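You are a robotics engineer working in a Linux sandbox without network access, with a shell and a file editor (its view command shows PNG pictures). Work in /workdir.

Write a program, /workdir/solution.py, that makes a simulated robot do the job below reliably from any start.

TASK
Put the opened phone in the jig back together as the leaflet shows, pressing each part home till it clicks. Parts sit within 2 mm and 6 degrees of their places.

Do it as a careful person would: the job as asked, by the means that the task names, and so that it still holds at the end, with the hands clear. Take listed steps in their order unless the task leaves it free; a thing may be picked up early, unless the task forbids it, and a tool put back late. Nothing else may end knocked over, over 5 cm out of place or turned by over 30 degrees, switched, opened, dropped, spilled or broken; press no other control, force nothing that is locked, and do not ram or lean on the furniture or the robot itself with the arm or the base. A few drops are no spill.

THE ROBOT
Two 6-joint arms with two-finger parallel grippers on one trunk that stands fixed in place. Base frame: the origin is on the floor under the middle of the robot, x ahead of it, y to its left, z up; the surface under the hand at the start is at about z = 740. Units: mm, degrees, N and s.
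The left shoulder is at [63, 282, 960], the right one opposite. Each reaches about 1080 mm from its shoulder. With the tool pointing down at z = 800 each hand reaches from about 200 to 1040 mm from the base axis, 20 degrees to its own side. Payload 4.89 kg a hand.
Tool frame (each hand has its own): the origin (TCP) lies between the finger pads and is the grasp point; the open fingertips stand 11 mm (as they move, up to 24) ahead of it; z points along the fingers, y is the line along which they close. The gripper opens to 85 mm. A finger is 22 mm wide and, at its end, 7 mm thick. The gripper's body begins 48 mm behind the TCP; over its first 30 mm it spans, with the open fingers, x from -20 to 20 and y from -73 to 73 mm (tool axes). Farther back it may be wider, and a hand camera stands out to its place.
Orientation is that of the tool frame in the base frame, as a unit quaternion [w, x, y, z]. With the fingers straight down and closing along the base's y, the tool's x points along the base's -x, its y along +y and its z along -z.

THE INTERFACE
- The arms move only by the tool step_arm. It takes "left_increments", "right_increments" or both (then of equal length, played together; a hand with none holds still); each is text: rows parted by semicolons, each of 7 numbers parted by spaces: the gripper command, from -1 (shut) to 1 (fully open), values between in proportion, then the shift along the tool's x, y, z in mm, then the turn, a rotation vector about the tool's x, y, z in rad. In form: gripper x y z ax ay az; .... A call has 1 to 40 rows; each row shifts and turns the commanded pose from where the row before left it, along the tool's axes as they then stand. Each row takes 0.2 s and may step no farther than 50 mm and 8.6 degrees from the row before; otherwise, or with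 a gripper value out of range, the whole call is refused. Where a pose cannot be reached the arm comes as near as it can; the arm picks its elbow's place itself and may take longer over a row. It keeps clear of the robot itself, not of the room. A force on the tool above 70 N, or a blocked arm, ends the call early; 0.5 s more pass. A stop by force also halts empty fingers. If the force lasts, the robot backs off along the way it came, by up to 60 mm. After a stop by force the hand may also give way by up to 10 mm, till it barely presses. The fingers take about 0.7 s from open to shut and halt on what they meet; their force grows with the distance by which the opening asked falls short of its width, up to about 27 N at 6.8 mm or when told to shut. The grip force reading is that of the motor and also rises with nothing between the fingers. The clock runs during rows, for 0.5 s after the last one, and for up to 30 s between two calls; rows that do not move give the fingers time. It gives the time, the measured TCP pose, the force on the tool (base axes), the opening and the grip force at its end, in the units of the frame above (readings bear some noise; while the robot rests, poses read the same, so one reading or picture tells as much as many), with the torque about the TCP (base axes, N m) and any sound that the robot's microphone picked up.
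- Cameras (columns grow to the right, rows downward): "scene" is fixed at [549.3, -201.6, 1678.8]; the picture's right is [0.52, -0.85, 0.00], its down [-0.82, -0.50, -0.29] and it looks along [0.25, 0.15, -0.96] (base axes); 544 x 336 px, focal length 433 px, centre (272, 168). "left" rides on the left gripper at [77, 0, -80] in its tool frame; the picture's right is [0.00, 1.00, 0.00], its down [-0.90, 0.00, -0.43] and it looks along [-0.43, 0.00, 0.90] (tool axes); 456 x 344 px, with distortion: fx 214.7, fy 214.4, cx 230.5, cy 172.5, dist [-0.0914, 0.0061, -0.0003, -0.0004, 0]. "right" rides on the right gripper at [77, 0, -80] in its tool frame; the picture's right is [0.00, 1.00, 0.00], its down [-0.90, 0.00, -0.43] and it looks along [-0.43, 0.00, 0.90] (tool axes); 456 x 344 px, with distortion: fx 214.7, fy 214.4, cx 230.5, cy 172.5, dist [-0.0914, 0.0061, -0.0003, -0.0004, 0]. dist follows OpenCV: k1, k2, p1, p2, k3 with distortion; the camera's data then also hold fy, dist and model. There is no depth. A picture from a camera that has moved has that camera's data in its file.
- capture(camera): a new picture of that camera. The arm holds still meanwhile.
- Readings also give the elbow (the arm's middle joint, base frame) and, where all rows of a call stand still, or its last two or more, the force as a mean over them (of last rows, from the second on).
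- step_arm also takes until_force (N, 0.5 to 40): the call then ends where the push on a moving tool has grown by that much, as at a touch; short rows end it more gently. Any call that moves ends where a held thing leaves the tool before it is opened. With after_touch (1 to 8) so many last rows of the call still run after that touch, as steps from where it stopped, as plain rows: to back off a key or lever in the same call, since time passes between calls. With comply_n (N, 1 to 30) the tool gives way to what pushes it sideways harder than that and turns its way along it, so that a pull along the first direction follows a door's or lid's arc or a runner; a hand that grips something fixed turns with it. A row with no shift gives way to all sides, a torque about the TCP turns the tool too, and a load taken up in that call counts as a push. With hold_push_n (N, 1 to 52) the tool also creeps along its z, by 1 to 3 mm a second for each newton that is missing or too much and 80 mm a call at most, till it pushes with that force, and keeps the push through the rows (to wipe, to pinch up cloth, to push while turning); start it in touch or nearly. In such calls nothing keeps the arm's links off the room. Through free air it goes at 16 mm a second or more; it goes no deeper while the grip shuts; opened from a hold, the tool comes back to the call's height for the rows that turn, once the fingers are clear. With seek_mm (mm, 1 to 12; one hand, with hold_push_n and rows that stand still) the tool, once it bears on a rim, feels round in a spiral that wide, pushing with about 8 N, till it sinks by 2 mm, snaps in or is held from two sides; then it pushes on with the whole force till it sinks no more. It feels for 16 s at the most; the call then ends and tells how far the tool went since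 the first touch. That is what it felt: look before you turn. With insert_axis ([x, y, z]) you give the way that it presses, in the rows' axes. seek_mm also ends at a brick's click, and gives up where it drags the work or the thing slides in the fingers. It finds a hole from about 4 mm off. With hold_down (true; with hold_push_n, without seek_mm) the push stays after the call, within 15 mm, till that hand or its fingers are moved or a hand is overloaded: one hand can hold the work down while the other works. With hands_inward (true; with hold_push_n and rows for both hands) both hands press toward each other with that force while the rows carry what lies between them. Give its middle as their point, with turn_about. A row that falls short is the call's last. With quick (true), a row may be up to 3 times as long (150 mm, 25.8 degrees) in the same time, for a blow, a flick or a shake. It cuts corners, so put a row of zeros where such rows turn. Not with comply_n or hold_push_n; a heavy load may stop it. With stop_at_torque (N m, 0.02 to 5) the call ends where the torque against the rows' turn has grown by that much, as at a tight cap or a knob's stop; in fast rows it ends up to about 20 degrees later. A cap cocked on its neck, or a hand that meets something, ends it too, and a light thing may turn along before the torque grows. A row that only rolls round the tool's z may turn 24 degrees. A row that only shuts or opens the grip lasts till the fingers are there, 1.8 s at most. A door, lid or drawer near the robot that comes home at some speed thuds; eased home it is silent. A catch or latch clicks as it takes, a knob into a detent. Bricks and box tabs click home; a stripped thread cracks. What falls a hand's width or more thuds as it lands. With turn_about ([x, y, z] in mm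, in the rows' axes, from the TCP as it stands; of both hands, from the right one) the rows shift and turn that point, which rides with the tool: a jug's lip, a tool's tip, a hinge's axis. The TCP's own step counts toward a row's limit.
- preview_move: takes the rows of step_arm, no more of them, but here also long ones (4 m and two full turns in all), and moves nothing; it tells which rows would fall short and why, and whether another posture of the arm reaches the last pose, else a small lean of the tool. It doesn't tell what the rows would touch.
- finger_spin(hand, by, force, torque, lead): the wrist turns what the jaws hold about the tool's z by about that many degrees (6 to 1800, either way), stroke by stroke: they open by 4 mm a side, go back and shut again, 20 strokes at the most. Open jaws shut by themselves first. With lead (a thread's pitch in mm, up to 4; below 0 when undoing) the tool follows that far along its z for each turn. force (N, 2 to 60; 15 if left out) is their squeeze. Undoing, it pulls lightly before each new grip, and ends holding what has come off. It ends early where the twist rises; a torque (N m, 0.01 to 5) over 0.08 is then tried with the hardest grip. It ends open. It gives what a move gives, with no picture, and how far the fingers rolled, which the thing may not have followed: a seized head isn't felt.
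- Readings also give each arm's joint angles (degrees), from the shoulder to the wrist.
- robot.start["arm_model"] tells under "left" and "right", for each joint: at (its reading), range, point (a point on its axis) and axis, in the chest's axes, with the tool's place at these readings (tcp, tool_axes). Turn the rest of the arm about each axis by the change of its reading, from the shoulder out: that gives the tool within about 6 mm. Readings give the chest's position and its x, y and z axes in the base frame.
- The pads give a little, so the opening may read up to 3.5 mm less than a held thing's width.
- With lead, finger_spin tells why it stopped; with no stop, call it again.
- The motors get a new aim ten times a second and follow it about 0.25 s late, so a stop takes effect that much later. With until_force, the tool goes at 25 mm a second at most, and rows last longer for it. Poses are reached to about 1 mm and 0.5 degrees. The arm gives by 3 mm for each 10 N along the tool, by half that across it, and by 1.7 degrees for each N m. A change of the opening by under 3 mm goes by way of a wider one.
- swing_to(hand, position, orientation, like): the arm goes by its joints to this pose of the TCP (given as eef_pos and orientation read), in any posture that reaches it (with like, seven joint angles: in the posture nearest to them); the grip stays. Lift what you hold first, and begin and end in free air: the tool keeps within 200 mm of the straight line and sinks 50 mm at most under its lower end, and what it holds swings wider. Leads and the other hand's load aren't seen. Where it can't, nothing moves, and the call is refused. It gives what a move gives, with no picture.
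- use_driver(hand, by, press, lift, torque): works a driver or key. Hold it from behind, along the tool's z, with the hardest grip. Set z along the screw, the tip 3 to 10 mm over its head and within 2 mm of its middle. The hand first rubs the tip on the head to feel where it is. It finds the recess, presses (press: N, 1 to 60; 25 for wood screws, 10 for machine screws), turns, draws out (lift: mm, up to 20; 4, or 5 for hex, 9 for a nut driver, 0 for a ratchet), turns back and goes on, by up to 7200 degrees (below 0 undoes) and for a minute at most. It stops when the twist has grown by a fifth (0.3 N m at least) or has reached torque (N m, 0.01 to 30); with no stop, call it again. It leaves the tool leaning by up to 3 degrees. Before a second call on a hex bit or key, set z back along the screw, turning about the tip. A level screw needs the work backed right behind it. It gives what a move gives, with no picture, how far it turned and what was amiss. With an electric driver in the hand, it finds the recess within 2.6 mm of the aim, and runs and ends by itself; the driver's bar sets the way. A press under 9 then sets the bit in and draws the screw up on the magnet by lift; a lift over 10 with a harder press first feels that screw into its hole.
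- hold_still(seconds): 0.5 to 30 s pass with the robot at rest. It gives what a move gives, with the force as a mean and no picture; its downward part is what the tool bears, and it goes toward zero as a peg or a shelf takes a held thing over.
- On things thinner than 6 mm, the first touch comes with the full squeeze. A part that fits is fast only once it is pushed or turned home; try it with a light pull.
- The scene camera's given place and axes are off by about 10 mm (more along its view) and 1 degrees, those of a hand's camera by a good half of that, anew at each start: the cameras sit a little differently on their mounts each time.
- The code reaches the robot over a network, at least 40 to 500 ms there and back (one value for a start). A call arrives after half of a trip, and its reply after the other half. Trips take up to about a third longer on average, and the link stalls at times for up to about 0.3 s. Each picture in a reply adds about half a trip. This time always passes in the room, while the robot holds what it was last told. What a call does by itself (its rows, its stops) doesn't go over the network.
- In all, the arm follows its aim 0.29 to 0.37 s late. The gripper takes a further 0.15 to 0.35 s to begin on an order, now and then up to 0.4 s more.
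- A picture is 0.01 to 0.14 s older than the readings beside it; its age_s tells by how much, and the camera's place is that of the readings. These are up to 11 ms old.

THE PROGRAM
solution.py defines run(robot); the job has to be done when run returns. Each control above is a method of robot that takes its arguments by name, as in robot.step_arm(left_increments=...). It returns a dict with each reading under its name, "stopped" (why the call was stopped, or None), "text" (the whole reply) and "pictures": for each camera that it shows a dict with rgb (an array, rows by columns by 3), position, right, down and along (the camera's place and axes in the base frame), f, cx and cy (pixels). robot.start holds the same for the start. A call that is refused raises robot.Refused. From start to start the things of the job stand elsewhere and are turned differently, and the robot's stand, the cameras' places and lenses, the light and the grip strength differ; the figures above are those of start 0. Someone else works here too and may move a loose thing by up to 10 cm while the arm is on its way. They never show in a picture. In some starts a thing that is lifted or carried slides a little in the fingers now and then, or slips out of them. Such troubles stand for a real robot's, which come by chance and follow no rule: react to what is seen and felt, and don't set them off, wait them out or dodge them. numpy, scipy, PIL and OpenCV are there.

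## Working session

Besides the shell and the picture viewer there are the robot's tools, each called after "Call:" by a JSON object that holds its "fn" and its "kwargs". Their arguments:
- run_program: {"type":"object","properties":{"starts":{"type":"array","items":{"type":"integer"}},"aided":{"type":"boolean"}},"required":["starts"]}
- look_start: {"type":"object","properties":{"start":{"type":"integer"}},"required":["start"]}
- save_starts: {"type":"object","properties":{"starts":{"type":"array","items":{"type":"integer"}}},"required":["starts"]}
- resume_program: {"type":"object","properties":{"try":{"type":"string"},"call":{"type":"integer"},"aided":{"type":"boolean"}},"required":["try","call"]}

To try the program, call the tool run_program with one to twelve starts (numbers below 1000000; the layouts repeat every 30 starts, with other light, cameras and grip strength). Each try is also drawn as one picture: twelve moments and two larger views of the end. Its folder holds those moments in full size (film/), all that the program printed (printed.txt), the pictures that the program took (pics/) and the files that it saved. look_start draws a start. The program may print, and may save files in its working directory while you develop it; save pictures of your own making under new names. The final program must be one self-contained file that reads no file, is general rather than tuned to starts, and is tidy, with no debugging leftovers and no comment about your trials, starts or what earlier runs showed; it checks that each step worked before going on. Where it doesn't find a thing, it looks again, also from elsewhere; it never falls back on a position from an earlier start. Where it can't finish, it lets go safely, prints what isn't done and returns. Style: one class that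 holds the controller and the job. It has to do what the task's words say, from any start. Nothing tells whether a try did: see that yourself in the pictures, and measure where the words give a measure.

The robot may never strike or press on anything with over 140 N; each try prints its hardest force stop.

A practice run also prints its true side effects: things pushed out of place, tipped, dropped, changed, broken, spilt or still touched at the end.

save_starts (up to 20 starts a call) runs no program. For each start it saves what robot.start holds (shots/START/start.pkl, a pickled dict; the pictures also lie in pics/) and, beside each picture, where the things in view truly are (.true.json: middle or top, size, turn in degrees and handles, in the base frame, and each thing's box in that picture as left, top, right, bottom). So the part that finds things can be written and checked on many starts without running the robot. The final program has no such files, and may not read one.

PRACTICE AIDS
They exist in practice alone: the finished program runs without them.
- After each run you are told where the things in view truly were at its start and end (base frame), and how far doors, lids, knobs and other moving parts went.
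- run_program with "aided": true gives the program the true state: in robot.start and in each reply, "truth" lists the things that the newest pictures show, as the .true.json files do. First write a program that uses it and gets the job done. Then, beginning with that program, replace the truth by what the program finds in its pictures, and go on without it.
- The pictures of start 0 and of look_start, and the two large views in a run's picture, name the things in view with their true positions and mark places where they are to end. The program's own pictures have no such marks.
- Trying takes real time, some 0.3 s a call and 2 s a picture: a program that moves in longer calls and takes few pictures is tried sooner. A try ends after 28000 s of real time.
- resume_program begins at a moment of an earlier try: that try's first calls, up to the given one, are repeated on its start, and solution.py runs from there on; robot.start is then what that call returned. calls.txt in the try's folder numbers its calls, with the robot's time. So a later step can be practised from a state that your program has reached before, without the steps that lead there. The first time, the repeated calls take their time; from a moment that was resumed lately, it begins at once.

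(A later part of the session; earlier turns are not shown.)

Call:
{"fn": "run_program", "kwargs": {"starts": [40,41,42,43,44,45,46,47,48,49], "aided": true}}

```text
start 40: the program ran to its end; ended at 1275 s after 716 calls; force stops 0; side effects: none; picture: runs/034_start40/film.png
truly, at the start (base frame, mm): earpiece middle [675.0, 93.0, 755.0], turned -34.0 degrees; green port board middle [867.0, -219.0, 755.0], turned -57.0 degrees; blue main board middle [566.0, 50.0, 754.0], turned 56.0 degrees; large shield can middle [605.0, -17.0, 753.0], turned -34.0 degrees; small shield can middle [638.0, 35.0, 753.0], turned -34.0 degrees; large camera middle [658.0, 179.0, 755.0], turned -34.0 degrees; sim card middle [937.0, -176.0, 753.0], turned -57.0 degrees; grey camera cover middle [616.0, 127.0, 752.0], turned -34.0 degrees; black loudspeaker middle [834.0, -168.0, 753.0], turned -57.0 degrees; orange-tipped battery middle [780.0, -238.0, 756.0], turned 123.0 degrees; teal back cover middle [834.0, 42.0, 758.0], turned -45.0 degrees; blue parts rest middle [620.0, 84.0, 746.0], turned -34.0 degrees; blue parts rest middle [852.0, -192.0, 746.0], turned -57.0 degrees; open handset middle [742.0, -50.0, 754.0], turned -45.0 degrees; phone leaflet middle [940.0, 179.0, 873.0], turned -49.0 degrees; blue parts rest middle [834.0, 42.0, 749.0], turned -45.0 degrees
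truly, at the end (base frame, mm): green port board middle [778.0, -96.0, 755.0], turned -45.0 degrees; blue main board middle [739.0, -45.0, 754.0], turned -45.0 degrees; large shield can middle [738.0, -22.0, 755.0], turned -45.0 degrees; small shield can middle [698.0, -30.0, 755.0], turned -45.0 degrees; large camera middle [711.0, -17.0, 756.0], turned 45.0 degrees; sim card middle [716.0, -44.0, 755.0], turned -44.0 degrees; grey camera cover middle [706.0, -13.0, 757.0], turned -45.0 degrees; black loudspeaker middle [784.0, -90.0, 757.0], turned -45.0 degrees; orange-tipped battery middle [751.0, -69.0, 756.0], turned -45.0 degrees; teal back cover middle [743.0, -49.0, 758.0], turned -45.0 degrees
                                                                                                                                                                                                                                                                                                                                                                                                                                                                                                                                                                                                                                                                                                                                                                                                                                                                                                                                                                                                                                                                                                                                                                                                                                                                                                                                                                                                                                                                                                                                                                                                                                                                                                                                                   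                                                                                                                                                                                                                                                                                                                                                                                                                                                                                                                                                                                                                                                                                                                                                                                                                                             end

start 41: the program ran to its end; ended at 1095 s after 736 calls; force stops 0; side effects: none; picture: runs/034_start41/film.png
truly, at the start (base frame, mm): earpiece middle [623.0, 22.0, 755.0], turned -38.0 degrees; green port board middle [902.0, -229.0, 755.0], turned -56.0 degrees; blue main board middle [512.0, -14.0, 754.0], turned 52.0 degrees; large shield can middle [547.0, -84.0, 753.0], turned -38.0 degrees; small shield can middle [583.0, -33.0, 753.0], turned -38.0 degrees; large camera middle [612.0, 108.0, 755.0], turned -38.0 degrees; sim card middle [972.0, -186.0, 753.0], turned -56.0 degrees; grey camera cover middle [567.0, 60.0, 752.0], turned -38.0 degrees; black loudspeaker middle [869.0, -180.0, 753.0], turned -56.0 degrees; orange-tipped battery middle [817.0, -250.0, 756.0], turned 124.0 degrees; teal back cover middle [789.0, 52.0, 758.0], turned -46.0 degrees; blue parts rest middle [569.0, 16.0, 746.0], turned -38.0 degrees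; phone leaflet middle [911.0, 218.0, 873.0], turned -49.0 degrees; blue parts rest middle [789.0, 52.0, 749.0], turned -46.0 degrees; open handset middle [742.0, -49.0, 754.0], turned -45.0 degrees
truly, at the end (base frame, mm): earpiece middle [700.0, -6.0, 755.0], turned -45.0 degrees; green port board middle [778.0, -96.0, 755.0], turned -46.0 degrees; blue main board middle [739.0, -45.0, 754.0], turned -45.0 degrees; large shield can middle [738.0, -22.0, 755.0], turned -44.0 degrees; small shield can middle [698.0, -30.0, 755.0], turned -44.0 degrees; large camera middle [711.0, -18.0, 756.0], turned 45.0 degrees; sim card middle [716.0, -44.0, 755.0], turned -44.0 degrees; grey camera cover middle [706.0, -13.0, 757.0], turned -45.0 degrees; black loudspeaker middle [784.0, -90.0, 757.0], turned -47.0 degrees; orange-tipped battery middle [752.0, -69.0, 756.0], turned -45.0 degrees; teal back cover middle [743.0, -49.0, 758.0], turned -45.0 degrees
                                                                                                                                                                                                                                                                                                                                                                                                                                                                                                                                                                                                                                                                                                                                                                                                                                                                                                                                                                                                                                                                                                                                                                                                                                                                                                                                                                                                                                                                                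                                                                                                                                                                                                                                                                                                                                                                                                                                                                                                                                                                                                                                                                                                                                                                                                                                                                                                                                                                                                                                                                                                                end

start 42: the program ran to its end; ended at 994 s after 655 calls; force stops 0; side effects: none; picture: runs/034_start42/film.png
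truly, at the start (base frame, mm): earpiece middle [608.0, 86.0, 755.0], turned -25.0 degrees; small camera middle [627.0, 137.0, 755.0], turned -25.0 degrees; green port board middle [924.0, -213.0, 755.0], turned -50.0 degrees; blue main board middle [507.0, 27.0, 754.0], turned 65.0 degrees; large shield can middle [556.0, -33.0, 753.0], turned -25.0 degrees; small shield can middle [581.0, 24.0, 753.0], turned -25.0 degrees; large camera middle [578.0, 169.0, 755.0], turned -25.0 degrees; sim card middle [988.0, -161.0, 753.0], turned -50.0 degrees; grey camera cover middle [545.0, 112.0, 752.0], turned -25.0 degrees; black loudspeaker middle [886.0, -167.0, 753.0], turned -50.0 degrees; orange-tipped battery middle [841.0, -243.0, 756.0], turned 130.0 degrees; teal back cover middle [804.0, 92.0, 758.0], turned -44.0 degrees; open handset middle [742.0, -50.0, 754.0], turned -45.0 degrees; blue parts rest middle [556.0, 69.0, 746.0], turned -25.0 degrees; blue parts rest middle [906.0, -189.0, 746.0], turned -50.0 degrees; charger board middle [967.0, -313.0, 757.0], turned -45.0 degrees
truly, at the end (base frame, mm): green port board middle [778.0, -96.0, 755.0], turned -45.0 degrees; blue main board middle [739.0, -46.0, 754.0], turned -45.0 degrees; large shield can middle [738.0, -22.0, 755.0], turned -45.0 degrees; small shield can middle [698.0, -30.0, 755.0], turned -45.0 degrees; large camera middle [711.0, -18.0, 756.0], turned 46.0 degrees; grey camera cover middle [706.0, -13.0, 757.0], turned -45.0 degrees; black loudspeaker middle [784.0, -90.0, 757.0], turned -45.0 degrees; orange-tipped battery middle [752.0, -69.0, 756.0], turned -45.0 degrees; teal back cover middle [743.0, -49.0, 758.0], turned -45.0 degrees
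                                                                                                                                                                                                                                                                                                                                                                                                                                                                                                                                                                                                                                                                                                                                                                                                                                                                                                                                                                                                                                                                                                                                                                                                                                                                                                                                                                                                                                                                                                                                                                                                                                                                                                                                                                                                                                                                                                                                                                                                                                                                                                                                                                                                                                                                                                                                                                                                                                                                                                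                                                                                                end

start 43: the program ran to its end; ended at 1026 s after 679 calls; force stops 0; side effects: none; picture: runs/034_start43/film.png
truly, at the start (base frame, mm): earpiece middle [665.0, 98.0, 755.0], turned -51.0 degrees; green port board middle [899.0, -208.0, 755.0], turned -29.0 degrees; blue main board middle [549.0, 89.0, 754.0], turned 39.0 degrees; large shield can middle [567.0, 13.0, 753.0], turned -51.0 degrees; small shield can middle [614.0, 54.0, 753.0], turned -51.0 degrees; large camera middle [675.0, 185.0, 755.0], turned -51.0 degrees; sim card middle [941.0, -137.0, 753.0], turned -29.0 degrees; grey camera cover middle [619.0, 148.0, 752.0], turned -51.0 degrees; black loudspeaker middle [847.0, -178.0, 753.0], turned -29.0 degrees; orange-tipped battery middle [832.0, -265.0, 756.0], turned 151.0 degrees; teal back cover middle [816.0, 31.0, 758.0], turned -41.0 degrees; blue parts rest middle [611.0, 105.0, 746.0], turned -51.0 degrees; blue parts rest middle [874.0, -191.0, 746.0], turned -29.0 degrees; blue parts rest middle [816.0, 31.0, 749.0], turned -41.0 degrees; phone leaflet middle [977.0, 130.0, 873.0], turned -46.0 degrees; open handset middle [742.0, -49.0, 754.0], turned -45.0 degrees
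truly, at the end (base frame, mm): green port board middle [777.0, -96.0, 755.0], turned -46.0 degrees; blue main board middle [738.0, -46.0, 754.0], turned -45.0 degrees; large shield can middle [737.0, -22.0, 755.0], turned -45.0 degrees; small shield can middle [697.0, -30.0, 755.0], turned -45.0 degrees; large camera middle [710.0, -17.0, 756.0], turned -46.0 degrees; sim card middle [715.0, -44.0, 755.0], turned -43.0 degrees; grey camera cover middle [705.0, -13.0, 757.0], turned -45.0 degrees; black loudspeaker middle [783.0, -90.0, 757.0], turned -45.0 degrees; orange-tipped battery middle [751.0, -69.0, 756.0], turned -45.0 degrees; teal back cover middle [742.0, -49.0, 758.0], turned -45.0 degrees
                                                                                                                                                                                                                                                                                                                                                                                                                                                                                                                                                                                                                                                                                                                                                                                                                                                                                                                                                                                                                                                                                                                                                                                                                                                                                                                                                                                                                                                                                                                                                                                                                                                                                                                                                  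                                                                                                                                                                                                                                                                                                                                                                                                                                                                                                                                                                                                                                                                                                                                                                                                                                              end

start 44: the program ran to its end; ended at 921 s after 653 calls; force stops 0; side effects: none; picture: runs/034_start44/film.png
truly, at the start (base frame, mm): earpiece middle [617.0, 60.0, 755.0], turned -33.0 degrees; green port board middle [885.0, -213.0, 755.0], turned -52.0 degrees; blue main board middle [509.0, 15.0, 754.0], turned 57.0 degrees; large shield can middle [549.0, -51.0, 753.0], turned -33.0 degrees; small shield can middle [581.0, 2.0, 753.0], turned -33.0 degrees; large camera middle [599.0, 146.0, 755.0], turned -33.0 degrees; sim card middle [951.0, -164.0, 753.0], turned -52.0 degrees; grey camera cover middle [558.0, 93.0, 752.0], turned -33.0 degrees; black loudspeaker middle [849.0, -166.0, 753.0], turned -52.0 degrees; orange-tipped battery middle [802.0, -240.0, 756.0], turned 128.0 degrees; teal back cover middle [829.0, 20.0, 758.0], turned -38.0 degrees; blue parts rest middle [563.0, 50.0, 746.0], turned -33.0 degrees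; phone leaflet middle [919.0, 201.0, 873.0], turned -40.0 degrees; open handset middle [742.0, -50.0, 754.0], turned -45.0 degrees; blue parts rest middle [869.0, -188.0, 746.0], turned -52.0 degrees; blue parts rest middle [829.0, 20.0, 749.0], turned -38.0 degrees
truly, at the end (base frame, mm): green port board middle [778.0, -96.0, 755.0], turned -46.0 degrees; blue main board middle [738.0, -46.0, 754.0], turned -45.0 degrees; large shield can middle [737.0, -22.0, 755.0], turned -44.0 degrees; small shield can middle [698.0, -30.0, 755.0], turned -45.0 degrees; large camera middle [710.0, -18.0, 756.0], turned 45.0 degrees; grey camera cover middle [705.0, -13.0, 757.0], turned -45.0 degrees; black loudspeaker middle [783.0, -90.0, 757.0], turned -45.0 degrees; orange-tipped battery middle [751.0, -69.0, 756.0], turned -45.0 degrees; teal back cover middle [742.0, -49.0, 758.0], turned -45.0 degrees
                                                                                                                                                                                                                                                                                                                                                                                                                                                                                                                                                                                                                                                                                                                                                                                                                                                                                                                                                                                                                                                                                                                                                                                                                                                                                                                                                                                                                                                                                                                                    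                                                                                                                                                                                                                                                                                                                                                                                                                                                                                                                                                                                                                                                                                                                                                                                                                                                                                                                                                                                                                                                            end

start 45: the program ran to its end; ended at 987 s after 672 calls; force stops 0; side effects: none; picture: runs/034_start45/film.png
truly, at the start (base frame, mm): earpiece middle [617.0, 71.0, 755.0], turned -26.0 degrees; green port board middle [887.0, -239.0, 755.0], turned -41.0 degrees; blue main board middle [515.0, 14.0, 754.0], turned 64.0 degrees; large shield can middle [563.0, -47.0, 753.0], turned -26.0 degrees; small shield can middle [589.0, 9.0, 753.0], turned -26.0 degrees; large camera middle [588.0, 154.0, 755.0], turned -26.0 degrees; sim card middle [942.0, -179.0, 753.0], turned -41.0 degrees; grey camera cover middle [554.0, 98.0, 752.0], turned -26.0 degrees; black loudspeaker middle [841.0, -200.0, 753.0], turned -41.0 degrees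; orange-tipped battery middle [810.0, -283.0, 756.0], turned 139.0 degrees; teal back cover middle [835.0, 0.0, 758.0], turned -46.0 degrees; blue parts rest middle [564.0, 55.0, 746.0], turned -26.0 degrees; blue parts rest middle [865.0, -218.0, 746.0], turned -41.0 degrees; charger board middle [967.0, -313.0, 757.0], turned -45.0 degrees; phone leaflet middle [970.0, 176.0, 873.0], turned -43.0 degrees; open handset middle [742.0, -50.0, 754.0], turned -45.0 degrees
truly, at the end (base frame, mm): earpiece middle [699.0, -6.0, 755.0], turned -47.0 degrees; green port board middle [777.0, -96.0, 755.0], turned -46.0 degrees; blue main board middle [738.0, -45.0, 754.0], turned -45.0 degrees; large shield can middle [737.0, -22.0, 755.0], turned -45.0 degrees; small shield can middle [698.0, -30.0, 755.0], turned -47.0 degrees; large camera middle [710.0, -18.0, 756.0], turned 45.0 degrees; sim card middle [716.0, -44.0, 755.0], turned -43.0 degrees; grey camera cover middle [706.0, -13.0, 757.0], turned -45.0 degrees; black loudspeaker middle [783.0, -90.0, 757.0], turned -45.0 degrees; orange-tipped battery middle [751.0, -69.0, 756.0], turned -45.0 degrees; teal back cover middle [742.0, -49.0, 758.0], turned -45.0 degrees
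                                                                                                                                                                                                                                                                                                                                                                                                                                                                                                                                                                                                                                                                                                                                                                                                                                                                                                                                                                                                                                                                                                                                                                                                                                                                                                                                                                                                                                                                                                                                                                                                                                                                                                                                                                                                                                                                                                                                                                                                                                                                                                                                                                                                                                                                                                                                                                                                                                                                                                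                                                                                                end

start 46: the program ran to its end; ended at 1097 s after 727 calls; force stops 0; side effects: none; picture: runs/034_start46/film.png
truly, at the start (base frame, mm): earpiece middle [641.0, 122.0, 755.0], turned -16.0 degrees; small camera middle [652.0, 175.0, 755.0], turned -16.0 degrees; green port board middle [946.0, -139.0, 755.0], turned -41.0 degrees; blue main board middle [551.0, 47.0, 754.0], turned 74.0 degrees; large shield can middle [609.0, -5.0, 753.0], turned -16.0 degrees; small shield can middle [624.0, 56.0, 753.0], turned -16.0 degrees; large camera middle [598.0, 198.0, 755.0], turned -16.0 degrees; sim card middle [1001.0, -78.0, 753.0], turned -41.0 degrees; grey camera cover middle [575.0, 136.0, 752.0], turned -16.0 degrees; black loudspeaker middle [901.0, -99.0, 753.0], turned -41.0 degrees; orange-tipped battery middle [868.0, -181.0, 756.0], turned 139.0 degrees; teal back cover middle [865.0, 54.0, 758.0], turned -41.0 degrees; open handset middle [742.0, -50.0, 754.0], turned -45.0 degrees; blue parts rest middle [592.0, 96.0, 746.0], turned -16.0 degrees; phone leaflet middle [911.0, 237.0, 873.0], turned -44.0 degrees; blue parts rest middle [924.0, -117.0, 746.0], turned -41.0 degrees
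truly, at the end (base frame, mm): teal back cover middle [742.0, -49.0, 758.0], turned -45.0 degrees
                                                                                                                                                                                                                                                                                                                                                                                                                                                                                                                                                                                                                                                                                                                                                                                                                                                                                                                                                                                                                                                                                                                                                                                                                                                                                                                                                                                                                                                                                                                                                                                                                                                                                                                                                                                                                                                                                                                                                                                                                                                                                                                                                                                                                                                                                                                                                                                         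                                                                                                                                                                                                       end

start 47: the program ran to its end; ended at 1102 s after 718 calls; force stops 0; side effects: none; picture: runs/034_start47/film.png
truly, at the start (base frame, mm): green port board middle [879.0, -220.0, 755.0], turned -36.0 degrees; blue main board middle [594.0, 144.0, 754.0], turned 28.0 degrees; large shield can middle [597.0, 66.0, 753.0], turned -62.0 degrees; small shield can middle [651.0, 97.0, 753.0], turned -62.0 degrees; large camera middle [735.0, 215.0, 755.0], turned -62.0 degrees; sim card middle [930.0, -156.0, 753.0], turned -36.0 degrees; grey camera cover middle [674.0, 189.0, 752.0], turned -62.0 degrees; black loudspeaker middle [831.0, -185.0, 753.0], turned -36.0 degrees; orange-tipped battery middle [806.0, -269.0, 756.0], turned 144.0 degrees; teal back cover middle [914.0, 1.0, 758.0], turned -42.0 degrees; blue parts rest middle [657.0, 149.0, 746.0], turned -62.0 degrees; open handset middle [742.0, -50.0, 754.0], turned -45.0 degrees; blue parts rest middle [856.0, -201.0, 746.0], turned -36.0 degrees
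truly, at the end (base frame, mm): teal back cover middle [743.0, -49.0, 758.0], turned -45.0 degrees
                                                                                                                                                                                                                                                                                                                                                                                                                                                                                                                                                                                                                                                                                                                                                                                                                                                                                                                                                                                                                                                                                                                                                                                                                                                                                                                                                                                                                                                                                                                                                                                                                                                                                                                                                                                                                                                                                                                                                                                                                                                                                                                                                                                                                                                                                                                                                                                         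                                                                                                                                                                                                       end

start 48: the program ran to its end; ended at 1231 s after 673 calls; force stops 0; side effects: none; picture: runs/034_start48/film.png
truly, at the start (base frame, mm): earpiece middle [663.0, 132.0, 755.0], turned -56.0 degrees; small camera middle [706.0, 165.0, 755.0], turned -56.0 degrees; green port board middle [879.0, -219.0, 755.0], turned -31.0 degrees; blue main board middle [546.0, 133.0, 754.0], turned 34.0 degrees; large shield can middle [557.0, 56.0, 753.0], turned -56.0 degrees; small shield can middle [608.0, 92.0, 753.0], turned -56.0 degrees; large camera middle [680.0, 218.0, 755.0], turned -56.0 degrees; sim card middle [922.0, -150.0, 753.0], turned -31.0 degrees; grey camera cover middle [622.0, 186.0, 752.0], turned -56.0 degrees; black loudspeaker middle [827.0, -189.0, 753.0], turned -31.0 degrees; orange-tipped battery middle [811.0, -276.0, 756.0], turned 149.0 degrees; teal back cover middle [816.0, 30.0, 758.0], turned -42.0 degrees; blue parts rest middle [609.0, 144.0, 746.0], turned -56.0 degrees; open handset middle [742.0, -50.0, 754.0], turned -45.0 degrees; blue parts rest middle [854.0, -202.0, 746.0], turned -31.0 degrees; phone leaflet middle [921.0, 183.0, 873.0], turned -45.0 degrees
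truly, at the end (base frame, mm): green port board middle [777.0, -96.0, 755.0], turned -45.0 degrees; blue main board middle [738.0, -46.0, 754.0], turned -45.0 degrees; large shield can middle [737.0, -22.0, 755.0], turned -45.0 degrees; small shield can middle [698.0, -30.0, 755.0], turned -45.0 degrees; large camera middle [711.0, -18.0, 756.0], turned -135.0 degrees; sim card middle [716.0, -44.0, 755.0], turned -44.0 degrees; grey camera cover middle [706.0, -13.0, 757.0], turned -45.0 degrees; black loudspeaker middle [783.0, -90.0, 757.0], turned -45.0 degrees; orange-tipped battery middle [751.0, -69.0, 756.0], turned -45.0 degrees; teal back cover middle [742.0, -50.0, 758.0], turned -45.0 degrees
                                                                                                                                                                                                                                                                                                                                                                                                                                                                                                                                                                                                                                                                                                                                                                                                                                                                                                                                                                                                                                                                                                                                                                                                                                                                                                                                                                                                                                                                                                                                                                                                                                                                                                                                                 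                                                                                                                                                                                                                                                                                                                                                                                                                                                                                                                                                                                                                                                                                                                                                                                                                                               end

start 49: the program ran to its end; ended at 1923 s after 935 calls; force stops 0; side effects: none; picture: runs/034_start49/film.png
truly, at the start (base frame, mm): earpiece middle [660.0, 75.0, 755.0], turned -37.0 degrees; green port board middle [927.0, -178.0, 755.0], turned -29.0 degrees; blue main board middle [549.0, 38.0, 754.0], turned 53.0 degrees; large shield can middle [585.0, -31.0, 753.0], turned -37.0 degrees; small shield can middle [621.0, 20.0, 753.0], turned -37.0 degrees; large camera middle [648.0, 162.0, 755.0], turned -37.0 degrees; sim card middle [969.0, -107.0, 753.0], turned -29.0 degrees; grey camera cover middle [603.0, 113.0, 752.0], turned -37.0 degrees; black loudspeaker middle [875.0, -148.0, 753.0], turned -29.0 degrees; orange-tipped battery middle [860.0, -235.0, 756.0], turned 151.0 degrees; teal back cover middle [835.0, 34.0, 758.0], turned -47.0 degrees; open handset middle [742.0, -50.0, 754.0], turned -45.0 degrees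; blue parts rest middle [605.0, 69.0, 746.0], turned -37.0 degrees; blue parts rest middle [902.0, -161.0, 746.0], turned -29.0 degrees; charger board middle [967.0, -313.0, 757.0], turned -45.0 degrees
truly, at the end (base frame, mm): green port board middle [927.0, -178.0, 755.0], turned -29.0 degrees; blue main board middle [549.0, 38.0, 754.0], turned 53.0 degrees; large shield can middle [585.0, -31.0, 753.0], turned -37.0 degrees; small shield can middle [621.0, 20.0, 753.0], turned -37.0 degrees; sim card middle [969.0, -107.0, 753.0], turned -29.0 degrees; grey camera cover middle [603.0, 113.0, 752.0], turned -37.0 degrees; black loudspeaker middle [875.0, -148.0, 753.0], turned -29.0 degrees; orange-tipped battery middle [860.0, -235.0, 756.0], turned 151.0 degrees; teal back cover middle [835.0, 34.0, 758.0], turned -47.0 degrees
                                                                                                                                                                                                                                                                                                                                                                                                                                                                                                                                                                                                                                                                                                                                                                                                                                                                                                                                                                                                                                                                                                                                                                                                                                                                                                                                                                                                                                                                                                                                                                                                       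                                                                                                                                                                                                                                                                                                                                                                                                                                                                                                                                                                                                                                                                                                                                                                                                                                                                                                                                                                                         end
```

```bash
cd /workdir; grep -v '^ *$' runs/034_start49/printed.txt | cut -c1-190 | head -120
```

```text
calibrated right [  0.94   1.63 -16.89] [ 0.17 -0.55  0.95] sd 0.18 8 [-0.63 -1.56  2.83] handset [-0.33 -0.75  2.87  0.05] t 35.5
  survey 13 5 t 61.3
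== small camera t 61.3 v 14
  measured m0.67 q0.95 tilt 2 g0 [-158.06   83.32    2.96    8.04] true [-0.02  0.41 -0.06] tilt 0 z [0. 4.]
   STOPPED stopped in row 5 (right hand): the held thing left the tool; the commanded pose is now the measured one
  gripped right 8 yaw 52 lean 0 [-0.37  0.39  1.12] op 0.1 0.5 true -
  MISSED at [-158.05   78.06   33.33   97.26] 4.1 0.0
      true [-158.97   84.36    6.95] tilt 0 z [0. 4.]
  examined m1.59 L0.84 tilt 5 [-158.68   83.54    3.02  -82.56] true [-0.85  0.15 89.52] tilt 0 z [0. 4.]
  gripped right 8.0 yaw 142 lean 20 [ 0.15 -0.28 -0.5 ] op 7.5 34.3 true [-0.35  0.53 -0.19] tilt 0 z [0. 4.]
   STOPPED stopped in row 2 (right hand): the held thing left the tool; the commanded pose is now the measured one
  LOST at [ -67.66   22.9    36.83 -178.9 ] 4.0 0.0
      true [-101.06   -3.37  100.95] tilt 90 z [-13.  -5.]
  examined m0.94 L0.35 tilt 6 [-74.36  15.63  -1.22  91.32] true [-19.12  26.24   9.9 ] tilt 90 z [-13.  -5.]
  changed 3.64 [-100.5   -2.   -10. ]
  changed 1.96 [42.  83.5 -3. ]
  changed 1.82 [-49.5  34.    4. ]
  examined m0.76 L-0.04 tilt 31 [-102.35   -3.87   -5.45   97.13] true [ 0.45 -4.46  3.62] tilt 90 z [-13.  -5.]
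  examined m1.00 L-1.00 tilt 10 [-103.22   -4.     -5.9    99.25] true [-0.12 -3.2   2.4 ] tilt 90 z [-13.  -5.]
  examined m0.35 L-0.00 tilt 24 [45.09 93.35  6.92 -3.01] true -
  examined m0.93 L0.43 tilt 15 [-41.38  38.1   -0.42  93.08] true [-40.59  57.41   9.41] tilt 90 z [-13.  -5.]
  examined m0.93 L0.24 tilt 3 [-74.4   15.46  -0.81  90.71] true [-18.92  26.33  10.34] tilt 90 z [-13.  -5.]
  survey 13 5 t 273.3
  examined m0.76 L0.08 tilt 35 [-102.14   -4.2    -5.55    1.54] true [  4.54   0.56 101.38] tilt 90 z [-13.  -5.]
  examined m0.78 L-0.21 tilt 17 [-101.09   -3.86  -10.7  -171.36] true [ -0.43  -0.4  -87.6 ] tilt 90 z [-13.  -5.]
  examined m0.80 L0.11 tilt 7 [-100.09   -2.61  -14.39  110.82] true [ -0.1    0.97 -10.3 ] tilt 90 z [-13.  -5.]
  survey 1 9 t 357.8
  examined m0.81 L0.09 tilt 34 [-102.06   -3.91   -5.85    4.29] true [ 4.23  0.13 97.97] tilt 90 z [-13.  -5.]
  examined m1.09 L-0.61 tilt 22 [140.53 103.14   1.75 -63.63] true -
  examined m0.74 L-0.13 tilt 20 [-101.09   -3.84  -10.66  -78.83] true [  -0.4     0.52 -179.31] tilt 90 z [-13.  -5.]
  stirring 0 [-101.27   -3.02   16.03  104.7 ] f [-0.4, -0.4, 0.2] 
  stirred drag [-106.56   14.31   12.13  104.7 ] f [-0.8, 0.1, 2.5] 
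  examined m1.59 L0.91 tilt 1 [-104.19    7.78   -9.67  -74.91] true [ -0.17   0.3  179.87] tilt 0 z [-13.  -9.]
   STOPPED stopped in row 3 (right hand): the held thing left the tool; the commanded pose is now the measured one
  gripped right 8.0 yaw 60 lean 20 [ 0.16 -0.16  0.16] op 3.7 0.0 true [  -1.88    4.93 -169.28] tilt 0 z [-13.  -9.]
  MISSED at [-103.81    7.31   21.53  105.23] 3.7 0.1
      true [-99.63  10.77 115.95] tilt 0 z [-13.  -9.]
  examined m1.49 L0.65 tilt 6 [-99.99  10.15  -9.27  26.66] true [ 0.32 -0.02 89.29] tilt 0 z [-13.  -9.]
  gripped right 8.0 yaw -18 lean 20 [ 0.46 -0.2   1.82] op 3.3 0.1 true [ 0.63  0.5  89.32] tilt 0 z [-13.  -9.]
  MISSED at [-100.34    9.35   23.23   26.64] 3.5 0.0
      true [-99.63  10.77 115.95] tilt 0 z [-13.  -9.]
  examined m1.52 L0.58 tilt 1 [-100.     10.25   -9.75 -153.5 ] true [ -0.47  -0.32 -90.55] tilt 0 z [-13.  -9.]
  stirring 20 [-99.49  11.9   14.63  74.99] f [0.5, -0.2, 0.2] 
  stirred drag [-104.03   -8.18   14.13   74.98] f [0.8, 1.0, 4.2] 
  examined m0.34 L0.06 tilt 4 [-110.55    2.41  -10.47  -77.62] true [  12.85    3.15 -165.39] tilt 0 z [-13.  -9.]
  changed 5.06 [-105.   -8.  -10.]
  changed 2.09 [-100.5  -15.5    4. ]
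  changed 1.45 [-112.5   -3.5    4. ]
  examined m1.58 L0.76 tilt 2 [-104.42  -10.02   -9.72 -153.86] true [  0.01  -0.22 -89.19] tilt 0 z [-13.  -9.]
  gripped right 8.0 yaw 71 lean 20 [ 1.17 -0.59 -3.51] op 8.1 21.2 true [ -0.49   0.33 179.94] tilt 1 z [-13.  -9.]
  over [ 0.18  0.26 10.3   0.32] low 7.4 op 8.1/21.4 true [  -0.73   -0.05 -179.37] tilt 1 z [10. 15.]
  releasing [ 0.16 -0.03  5.8  -0.2 ] low 2.9 op 8.1/21.7 f [-0.1, -0.3, 0.1]
  inspected m0.42 q0.90 [ 0.37  0.12 -0.02] true [  0.16   0.91 179.95] tilt 0 z [1. 5.]
   HEARD ['snap'] t 642.1
  pressed [4.55 0.34] low 1.1 op 0.0/31.6 f [-0.1, 0.7, 0.5]
  inspected m0.46 q0.86 [ 0.59  0.07 -1.2 ] true [  0.87   0.2  179.95] tilt 0 z [0. 4.]
  done small camera True
== earpiece t 647.7 v 122
  measured m0.70 q1.00 tilt 3 g0 [-146.44   30.54    2.45    8.26] true [ 0.21  0.23 -0.27] tilt 0 z [0. 3.]
  gripped right 14 yaw -37 lean 0 [ 0.05 -0.13  0.35] op 9.7 0.2 true [ 0.08  0.51 -0.28] tilt 0 z [0. 3.]
  MISSED at [-140.63   30.6    31.43    8.23] 9.7 0.1
      true [-146.29   30.61    7.95] tilt 0 z [0. 3.]
  examined m1.49 L0.95 tilt 3 [-146.59   29.75    2.9  -171.72] true [ -0.65  -0.77 179.64] tilt 0 z [0. 3.]
  gripped right 14.0 yaw 143 lean 20 [-0.03  0.28  0.44] op 9.7 0.4 true [-0.04 -1.69 -4.21] tilt 15 z [-1.  6.]
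  MISSED at [-146.29   29.76   33.53 -171.84] 9.7 0.1
      true [-146.29   27.78    3.95] tilt 0 z [0. 3.]
  examined m1.42 L0.95 tilt 5 [-146.38   27.6     2.7     4.58] true [ 0.42  0.2  -0.59] tilt 0 z [0. 3.]
  stirring 20 [-146.43   28.91   26.63  104.75] f [0.0, -0.2, 0.3] 
  stirred drag [-141.49   10.52   20.33  104.77] f [-1.3, -0.6, 1.4] 
  examined m1.45 L0.95 tilt 3 [-146.02   26.84    3.13 -179.59] true [  -0.56   -0.37 -179.4 ] tilt 0 z [0. 3.]
  gripped right 6.0 yaw 45 lean 20 [-0.03  0.13  0.45] op 1.9 0.1 true [0.44 0.22 3.52] tilt 0 z [0. 3.]
  MISSED at [-146.15   26.22   34.23   90.44] 1.9 0.1
      true [-145.58   27.07    3.95] tilt 0 z [0. 3.]
  examined m1.49 L0.95 tilt 2 [-145.95   27.03    2.71    4.03] true [ 0.46  0.14 -0.03] tilt 0 z [0. 3.]
   STOPPED stopped in row 5 (right hand): the held thing left the tool; the commanded pose is now the measured one
  gripped right 14.0 yaw -41 lean 20 [-0.29 -0.48  0.21] op 0.0 30.1 true [ 2.02 -6.22 -1.3 ] tilt 8 z [-2.  4.]
  MISSED at [-146.64   26.43   33.23    4.37] 10.2 0.1
      true [-143.47   20.7     5.95] tilt 45 z [-8.  4.]
  examined m1.17 L0.93 tilt 44 [-143.17   19.13   -0.83 -174.43] true [ -0.02   1.64 178.38] tilt 45 z [-8.  4.]
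  stirring 0 [-143.47   19.86   24.43   74.97] f [-0.1, -0.2, 0.9] 
  stirred topple [-144.1    17.8    22.73   74.97] f [0.1, 0.2, -0.2] 
  examined m1.04 L0.18 tilt 5 [-141.91    5.43   -6.64    6.65] true [-0.2   1.18  0.22] tilt 180 z [-8. -5.]
  changed 4.99 [-142.5    7.   -10. ]
  changed 2.36 [-133.5   -3.5    4. ]
  changed 1.26 [-27.  88. -10.]
  examined m1.06 L0.25 tilt 1 [-141.79    5.38   -6.25    4.46] true [-0.17  1.15  2.48] tilt 180 z [-8. -5.]
  examined m1.52 L-1.00 tilt 2 [-141.78    5.53   -6.4     4.52] true [-0.14  1.02  2.42] tilt 180 z [-8. -5.]
  gripped right 6.0 yaw 50 lean 32 [ 0.15 -0.4   0.02] op 6.0 40.5 true [-0.41  1.03  5.18] tilt 179 z [-8. -4.]
   HEARD ['thud'] t 963.1
   STOPPED stopped in row 10 (right hand): the held thing left the tool; the commanded pose is now the measured one
  examined m1.35 L0.94 tilt 4 [  11.21 -150.5   -10.2     3.88] true [0.16 0.92 0.16] tilt 0 z [-13. -10.]
   STOPPED stopped in row 5 (right hand): the held thing left the tool; the commanded pose is now the measured one
  gripped right 14.0 yaw -41 lean 20 [-0.71 -0.05  0.16] op 9.7 0.0 true [ 1.33  0.67 -6.95] tilt 0 z [-13. -10.]
  MISSED at [  10.18 -150.9    21.03    3.92] 9.7 0.1
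      true [  12.66 -149.84   -3.05] tilt 0 z [-13. -10.]
  examined m1.16 L0.87 tilt 30 [  12.16 -150.    -10.55   -3.12] true [2.07 0.22 0.38] tilt 0 z [-13. -10.]
  gripped right 6.0 yaw 42 lean 20 [-0.08 -0.24  0.49] op 0.0 31.8 true [ 0.3   0.05 -1.04] tilt 0 z [-13. -10.]
   STOPPED stopped in row 3 (right hand): the held thing left the tool; the commanded pose is now the measured one
  MISSED at [  12.16 -149.77   15.43   86.99] 1.8 0.0
      true [  12.66 -149.84   -4.05] tilt 0 z [-13. -10.]
  examined m1.21 L0.90 tilt 34 [  13.05 -150.15  -10.92   -4.08] true [-1.98  0.4  -1.4 ] tilt 0 z [-13. -10.]
  stirring 20 [  13.37 -147.86   13.43   74.72] f [0.6, -0.1, 0.4] 
  stirred drag [  19.04 -126.94   13.23   74.72] f [-0.6, -0.6, 2.2] 
  examined m1.02 L0.88 tilt 32 [  18.02 -133.9   -10.85   -4.22] true [-1.95  0.21  1.72] tilt 0 z [-13. -10.]
   STOPPED stopped in row 5 (right hand): the held thing left the tool; the commanded pose is now the measured one
  gripped right 14.0 yaw 131 lean 20 [-0.07 -0.43  0.77] op 8.6 0.0 true [-0.51  2.72  5.95] tilt 4 z [-13.  -9.]
  MISSED at [  18.61 -133.58   21.13  176.  ] 8.6 0.1
      true [  17.62 -130.76    1.95] tilt 0 z [-13. -10.]
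  examined m1.15 L0.89 tilt 31 [  17.88 -131.72  -10.79 -178.78] true [   1.81   -0.98 -179.49] tilt 0 z [-13. -10.]
  gripped right 6.0 yaw 46 lean 20 [-0.1  -0.08  0.4 ] op 0.0 32.1 true [-0.4   0.98 -2.38] tilt 0 z [-13. -10.]
   STOPPED stopped in row 3 (right hand): the held thing left the tool; the commanded pose is now the measured one
  MISSED at [  17.69 -132.38   15.93   91.32] 2.1 0.1
      true [  16.92 -131.46   -1.05] tilt 0 z [-13. -10.]
  examined m1.19 L0.94 tilt 4 [  17.03 -131.76  -10.43   -0.72] true [-0.37  0.32 -0.35] tilt 0 z [-13. -10.]
  stirring 20 [  15.43 -130.26   13.43  134.74] f [-0.5, 0.0, 1.1] 
  stirred drag [  30.06 -144.34   13.13  134.68] f [1.8, 1.5, 4.2] 
  examined m1.06 L0.94 tilt 16 [  31.69 -145.61  -10.22  177.14] true [   0.85   -1.12 -179.89] tilt 0 z [-13. -10.]
   STOPPED stopped in row 3 (right hand): the held thing left the tool; the commanded pose is now the measured one
  gripped right 14.0 yaw -48 lean 20 [-0.36  0.38  0.45] op 9.0 0.1 true [ 0.05 -1.12  4.65] tilt 0 z [-13. -10.]
  MISSED at [  30.84 -145.26   21.73   -2.7 ] 9.2 0.0
```

```bash
cd /workdir; python3 dev/sum2.py 034 | head -170; grep -l "Not done" runs/034*/printed.txt
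```

```text
small camera
  40  m G [0.1,0.6,-0/-0] snap P [-0.2,0.6,-1/-0]
  41  m G [-0.2,0.5,-1/-1] snap P [-0.4,0.6,3/-1]
  42  m G [-0.3,0.3,0/0] snap P [-0.1,0.1,-0/0]
  43  m G [-0.2,0.5,0/2] snap P [0.1,0.2,-3/2]
  44  m G [-0.2,0.2,-1/-0] snap P [-0.1,0.5,-1/-0]
  45  m G [0.3,0.1,-2/3] snap P [0.1,0.4,0/3]
  46  m G [-0.3,0.3,1/1] snap P [-0.1,0.4,1/1]
  47  m G [-0.4,0.6,1/1] snap P [-0.3,0.1,1/1]
  48  m G T [0.8,-0.7,1/0] snap P [0.8,-0.1,0/0]
  49  m STOPPED G G20 STOPPED LOST survey survey STOPPED G20 G20 G20 [0.4,0.1,-0/-0] snap P [0.6,0.1,-1/-0]
earpiece
  40  m G LOST G20 [-0.0,0.7,-1/-1] snap P [-0.3,0.5,-1/-1]
  41  m G [-0.3,0.5,-0/0] snap P [-0.4,0.5,-0/0]
  42  m G [-0.5,0.6,-1/-1] snap P [-0.2,0.2,-0/-1]
  43  m G [0.1,-0.6,4/4] snap S [-0.1,-0.0,3/4]
  44  m G [0.0,-0.7,-1/-1] snap P [-0.0,-0.1,-1/-1]
  45  m G [-0.3,0.5,-2/-2] snap P [-0.1,0.5,-2/-2]
  46  m G [-0.7,0.8,-0/0] snap P [-0.3,0.4,-0/0]
  47  m G [-0.4,0.0,-0/0] snap P [-0.2,0.1,-0/0]
  48  m G T [0.8,-0.4,-1/-1] snap P [0.7,-0.1,-1/-1]
  49  m G G20 G20 STOPPED G20 G32 thud STOPPED STOPPED G20 G20 STOPPED STOPPED G20 G20 STOPPED STOPPED G20 G20 STOPPED G20 G20 G20 STOPPED G20 STOPPED G20 STOPPED G20 G20 STOPPED G20 G20 STOPPED STOPPED G20 Not
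port board
  40  m G T [-0.2,0.1,-1/-1] snap P [0.2,-0.3,-0/-0]
  41  m G [-0.6,-0.2,-2/-2] snap P [-0.1,0.0,-0/-1]
  42  m G T [-0.3,0.2,0/0] snap P [-0.6,0.0,0/0]
  43  m G [-0.1,0.7,-0/-1] snap P [0.2,-0.0,-0/-1]
  44  m G T [-0.3,0.1,-1/-2] snap P [-0.1,-0.1,-0/-1]
  45  m G [-0.2,0.0,-1/-1] snap P [-0.2,0.1,-0/-1]
  46  m G2 T [-0.3,0.4,-1/-2] snap P [-0.6,0.6,0/0]
  47  m G [-0.8,0.2,4/4] snap S [-0.1,-0.1,1/0]
  48  m G T [0.1,-0.1,0/0] snap P [0.4,-0.3,0/0]
coin motor
  40  m G [-0.2,-0.8,] snap P [-0.1,-0.6,]
  41  m G2 [-0.0,-0.8,] snap P [-0.0,-0.5,]
  42  m G6 T [-0.2,-0.9,] snap P [-0.3,-0.6,]
  43  m G T [-0.3,-0.2,] snap P [0.4,-0.5,]
  44  m G [-0.4,-0.9,] snap P [-0.0,-0.8,]
  45  m G T [-0.2,-0.2,] snap P [-0.2,-0.0,]
  46  m G14 [-0.4,0.3,] snap P [-0.3,0.2,]
  47  m G [0.3,-0.7,] snap P [0.5,-0.2,]
  48  m G [0.4,-0.2,] snap P [0.4,-0.2,]
main board
  40  m G [0.3,0.1,0/-0] snap P [0.3,0.2,0/-0]
  41  m G T [-0.8,-0.4,0/0] snap P [-0.5,0.4,1/0]
  42  m G T [-0.5,0.1,0/0] snap P [-0.4,-0.0,0/0]
  43  m G [-0.3,-0.8,-1/0] snap P [-0.5,0.0,0/0]
  44  m G [-0.4,0.1,0/-0] snap P [-0.1,0.1,0/-0]
  45  m G STOPPED LOST G20 [-0.2,0.4,0/-0] snap P [-0.3,0.9,0/-0]
  46  m G [-0.3,0.2,0/0] snap P [0.1,0.4,-0/0]
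  47  m G [-0.5,0.6,0/0] snap P [-0.5,0.8,0/0]
  48  m G [0.4,0.5,0/0] snap P [0.4,0.2,0/0]
small can
  40  m G [0.2,0.7,-0/-0] snap P [0.0,0.3,-0/-0]
  41  m G [0.1,0.1,1/0] snap P [0.3,0.1,1/0]
  42  m G [0.6,0.3,-1/-0] snap P [0.5,0.5,-0/-0]
  43  m G [0.2,0.2,0/-0] snap P [0.1,0.4,0/-0]
  44  m G [-0.2,0.2,-0/-0] snap P [-0.4,0.3,0/-0]
  45  m G [0.2,-0.5,-2/-2] snap P [0.1,-0.4,-2/-2]
  46  m G [-0.2,0.1,-0/-1] snap P [0.1,-0.3,0/-1]
  47  m G T [0.4,0.2,0/-0] snap P [-0.1,-0.0,0/-0]
  48  m G [-0.3,0.1,1/-0] snap P [-0.1,0.1,0/-0]
large can
  40  m G [-1.1,0.4,0/-0] snap P [-0.8,0.4,0/-0]
  41  m G [0.5,-0.2,1/0] snap P [0.1,-0.5,1/0]
  42  m G [0.9,0.0,-0/-0] snap P [0.6,0.0,-0/-0]
  43  m G [0.1,-0.1,0/-0] snap P [0.4,-0.1,0/-0]
  44  m G [-0.4,0.1,0/-0] snap P [-0.1,0.2,-0/-0]
  45  m G [0.4,-0.3,0/-0] snap P [0.1,-0.3,0/-0]
  46  m G [-0.1,0.1,0/0] snap P [-0.1,-0.5,-0/0]
  47  m G [-0.0,0.0,-0/-0] snap P [0.2,-0.4,-0/-0]
  48  m G [-0.6,0.2,0/-0] snap P [-0.7,-0.1,0/-0]
large camera
  40  m G T [0.3,0.2,0/-0] snap P [-0.1,0.5,-1/-0]
  41  m G [0.3,0.1,-1/-1] snap P [0.2,0.1,-1/-1]
  42  m G [0.5,0.6,-0/-0] snap P [0.3,0.7,-0/-0]
  43  m G LOST G20 [0.3,-0.1,-1/-1] snap P [0.2,0.0,-2/-1]
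  44  m G [-0.0,-0.1,-0/-0] snap P [-0.0,-0.2,0/-0]
  45  m G [-0.2,-0.2,-0/-0] snap P [-0.4,-0.5,-0/-0]
  46  m G [0.0,0.3,-0/0] snap P [-0.4,-0.1,0/0]
  47  m G [-1.4,-0.5,-1/-0] snap P [0.2,-0.7,-9/-10] OFF
  48  m G [-0.5,0.3,-0/-0] snap P [-0.3,0.4,-0/-0]
sim card
  40  m G [-0.4,0.8,-0/1] snap P [-0.3,0.5,-1/1]
  41  m G8 [-0.1,0.2,1/0] snap P [-0.2,0.1,0/0]
  42  m G14 [0.2,1.0,0/-0] snap P [0.3,0.6,0/-0]
  43  m G4 [-0.5,0.5,1/2] snap P [-0.0,0.2,1/2]
  44  m G4 [-0.8,0.2,-3/-2] snap P [-0.4,0.2,-2/-2]
  45  m G [0.2,-0.4,2/2] snap P [-0.3,-0.5,2/2]
  46  m G26 [-0.8,0.5,-0/-1] snap P [-0.5,0.2,-0/-1]
  47  m G20 t5 [1.2,-0.5,-1/-1] snap P [1.7,0.2,-1/-1]
  48  m G [-0.8,0.5,0/1] snap P [-0.7,0.1,1/1]
camera cover
  40  m G [0.2,0.3,0/-0] snap P [0.4,0.4,0/-0]
  41  m G T [-0.3,0.1,-0/0] snap P [-0.6,0.4,-0/0]
  42  m G T [-0.2,0.1,-0/0] snap P [-0.3,0.1,-0/0]
  43  m G [-0.3,0.5,0/0] snap P [-0.3,0.7,0/0]
  44  m G [0.2,-0.0,0/-0] snap P [0.0,-0.2,0/-0]
  45  m G [0.2,0.3,-0/-0] snap P [0.0,0.3,0/-0]
  46  m G [0.2,-0.1,0/0] snap P [0.2,-0.1,0/0]
  47  m G20 [1.1,0.8,-0/0] snap P [1.3,1.1,-0/0]
  48  m G [-0.3,0.1,-0/-1] snap P [-0.2,0.1,-0/0]
loudspeaker
  40  m G T [-0.2,-0.1,-0/-0] snap P [-0.0,-0.1,-0/-0]
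  41  m G T [-0.0,-0.2,-1/-2] snap P [-0.1,-0.1,-1/-2]
  42  m G [0.1,-0.1,0/0] snap P [-0.1,0.2,0/0]
  43  m G [-0.3,0.0,1/0] snap P [-0.3,-0.2,0/0]
  44  m G [-0.1,0.2,0/-0] snap P [0.1,0.1,0/-0]
  45  m G T [-0.5,-0.1,0/-0] snap P [0.1,0.1,-0/-0]
  46  m G T [0.1,-0.3,0/0] snap P [-0.4,0.2,0/0]
  47  m G20 [1.1,0.5,-0/0] snap P [1.5,0.8,-0/0]
  48  m G [-0.1,-0.1,0/0] snap P [0.3,0.1,0/0]
battery
  40  m G STOPPED LOST G20 [-0.0,0.2,0/-0] snap P [-0.3,0.3,0/-0]
  41  m G STOPPED LOST G20 [-0.7,-0.0,-0/0] snap P [-0.1,0.3,-0/0]
  42  m G [0.0,-0.1,-0/0] snap P [0.1,-0.2,-0/0]
  43  m G T [-0.2,-0.3,-0/0] snap P [-0.2,-0.0,-0/0]
  44  m G [0.5,0.0,0/-0] snap P [0.4,0.0,0/-0]
  45  m G T [-0.1,0.5,-0/-0] snap P [-0.2,0.5,-0/-0]
  46  m G [-0.0,0.3,0/0] snap P [-0.3,0.6,0/0]
  47  m G20 [1.3,0.8,-0/0] snap P [0.8,1.1,1/0]
  48  m G T [-0.2,0.3,0/0] snap P [-0.1,0.2,0/0]
back cover
  40  m G [-0.5,0.3,0/-0] snap P [-0.0,0.4,0/-0]
  41  m G T [-0.1,0.2,-0/0] snap P [0.2,0.3,-0/0]
  42  m G [-0.9,0.4,-0/0] snap P [-0.0,0.1,-0/0]
  43  m G [-0.9,0.1,0/0] snap P [-0.5,-0.1,0/0]
  44  m G [-0.7,0.1,0/-0] snap P [-0.4,-0.2,0/-0]
  45  m G [-0.6,0.3,-0/-0] snap P [-0.3,-0.1,-0/-0]
  46  m G [-1.1,-0.3,0/-0] snap P [-0.4,0.4,-0/-0]
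  47  m G20 [-0.8,0.0,-0/0] snap P [-0.1,0.1,-0/0]
  48  m G [-0.7,-0.4,0/0] snap P [-0.2,0.1,0/0]
runs/034_start49/printed.txt
```

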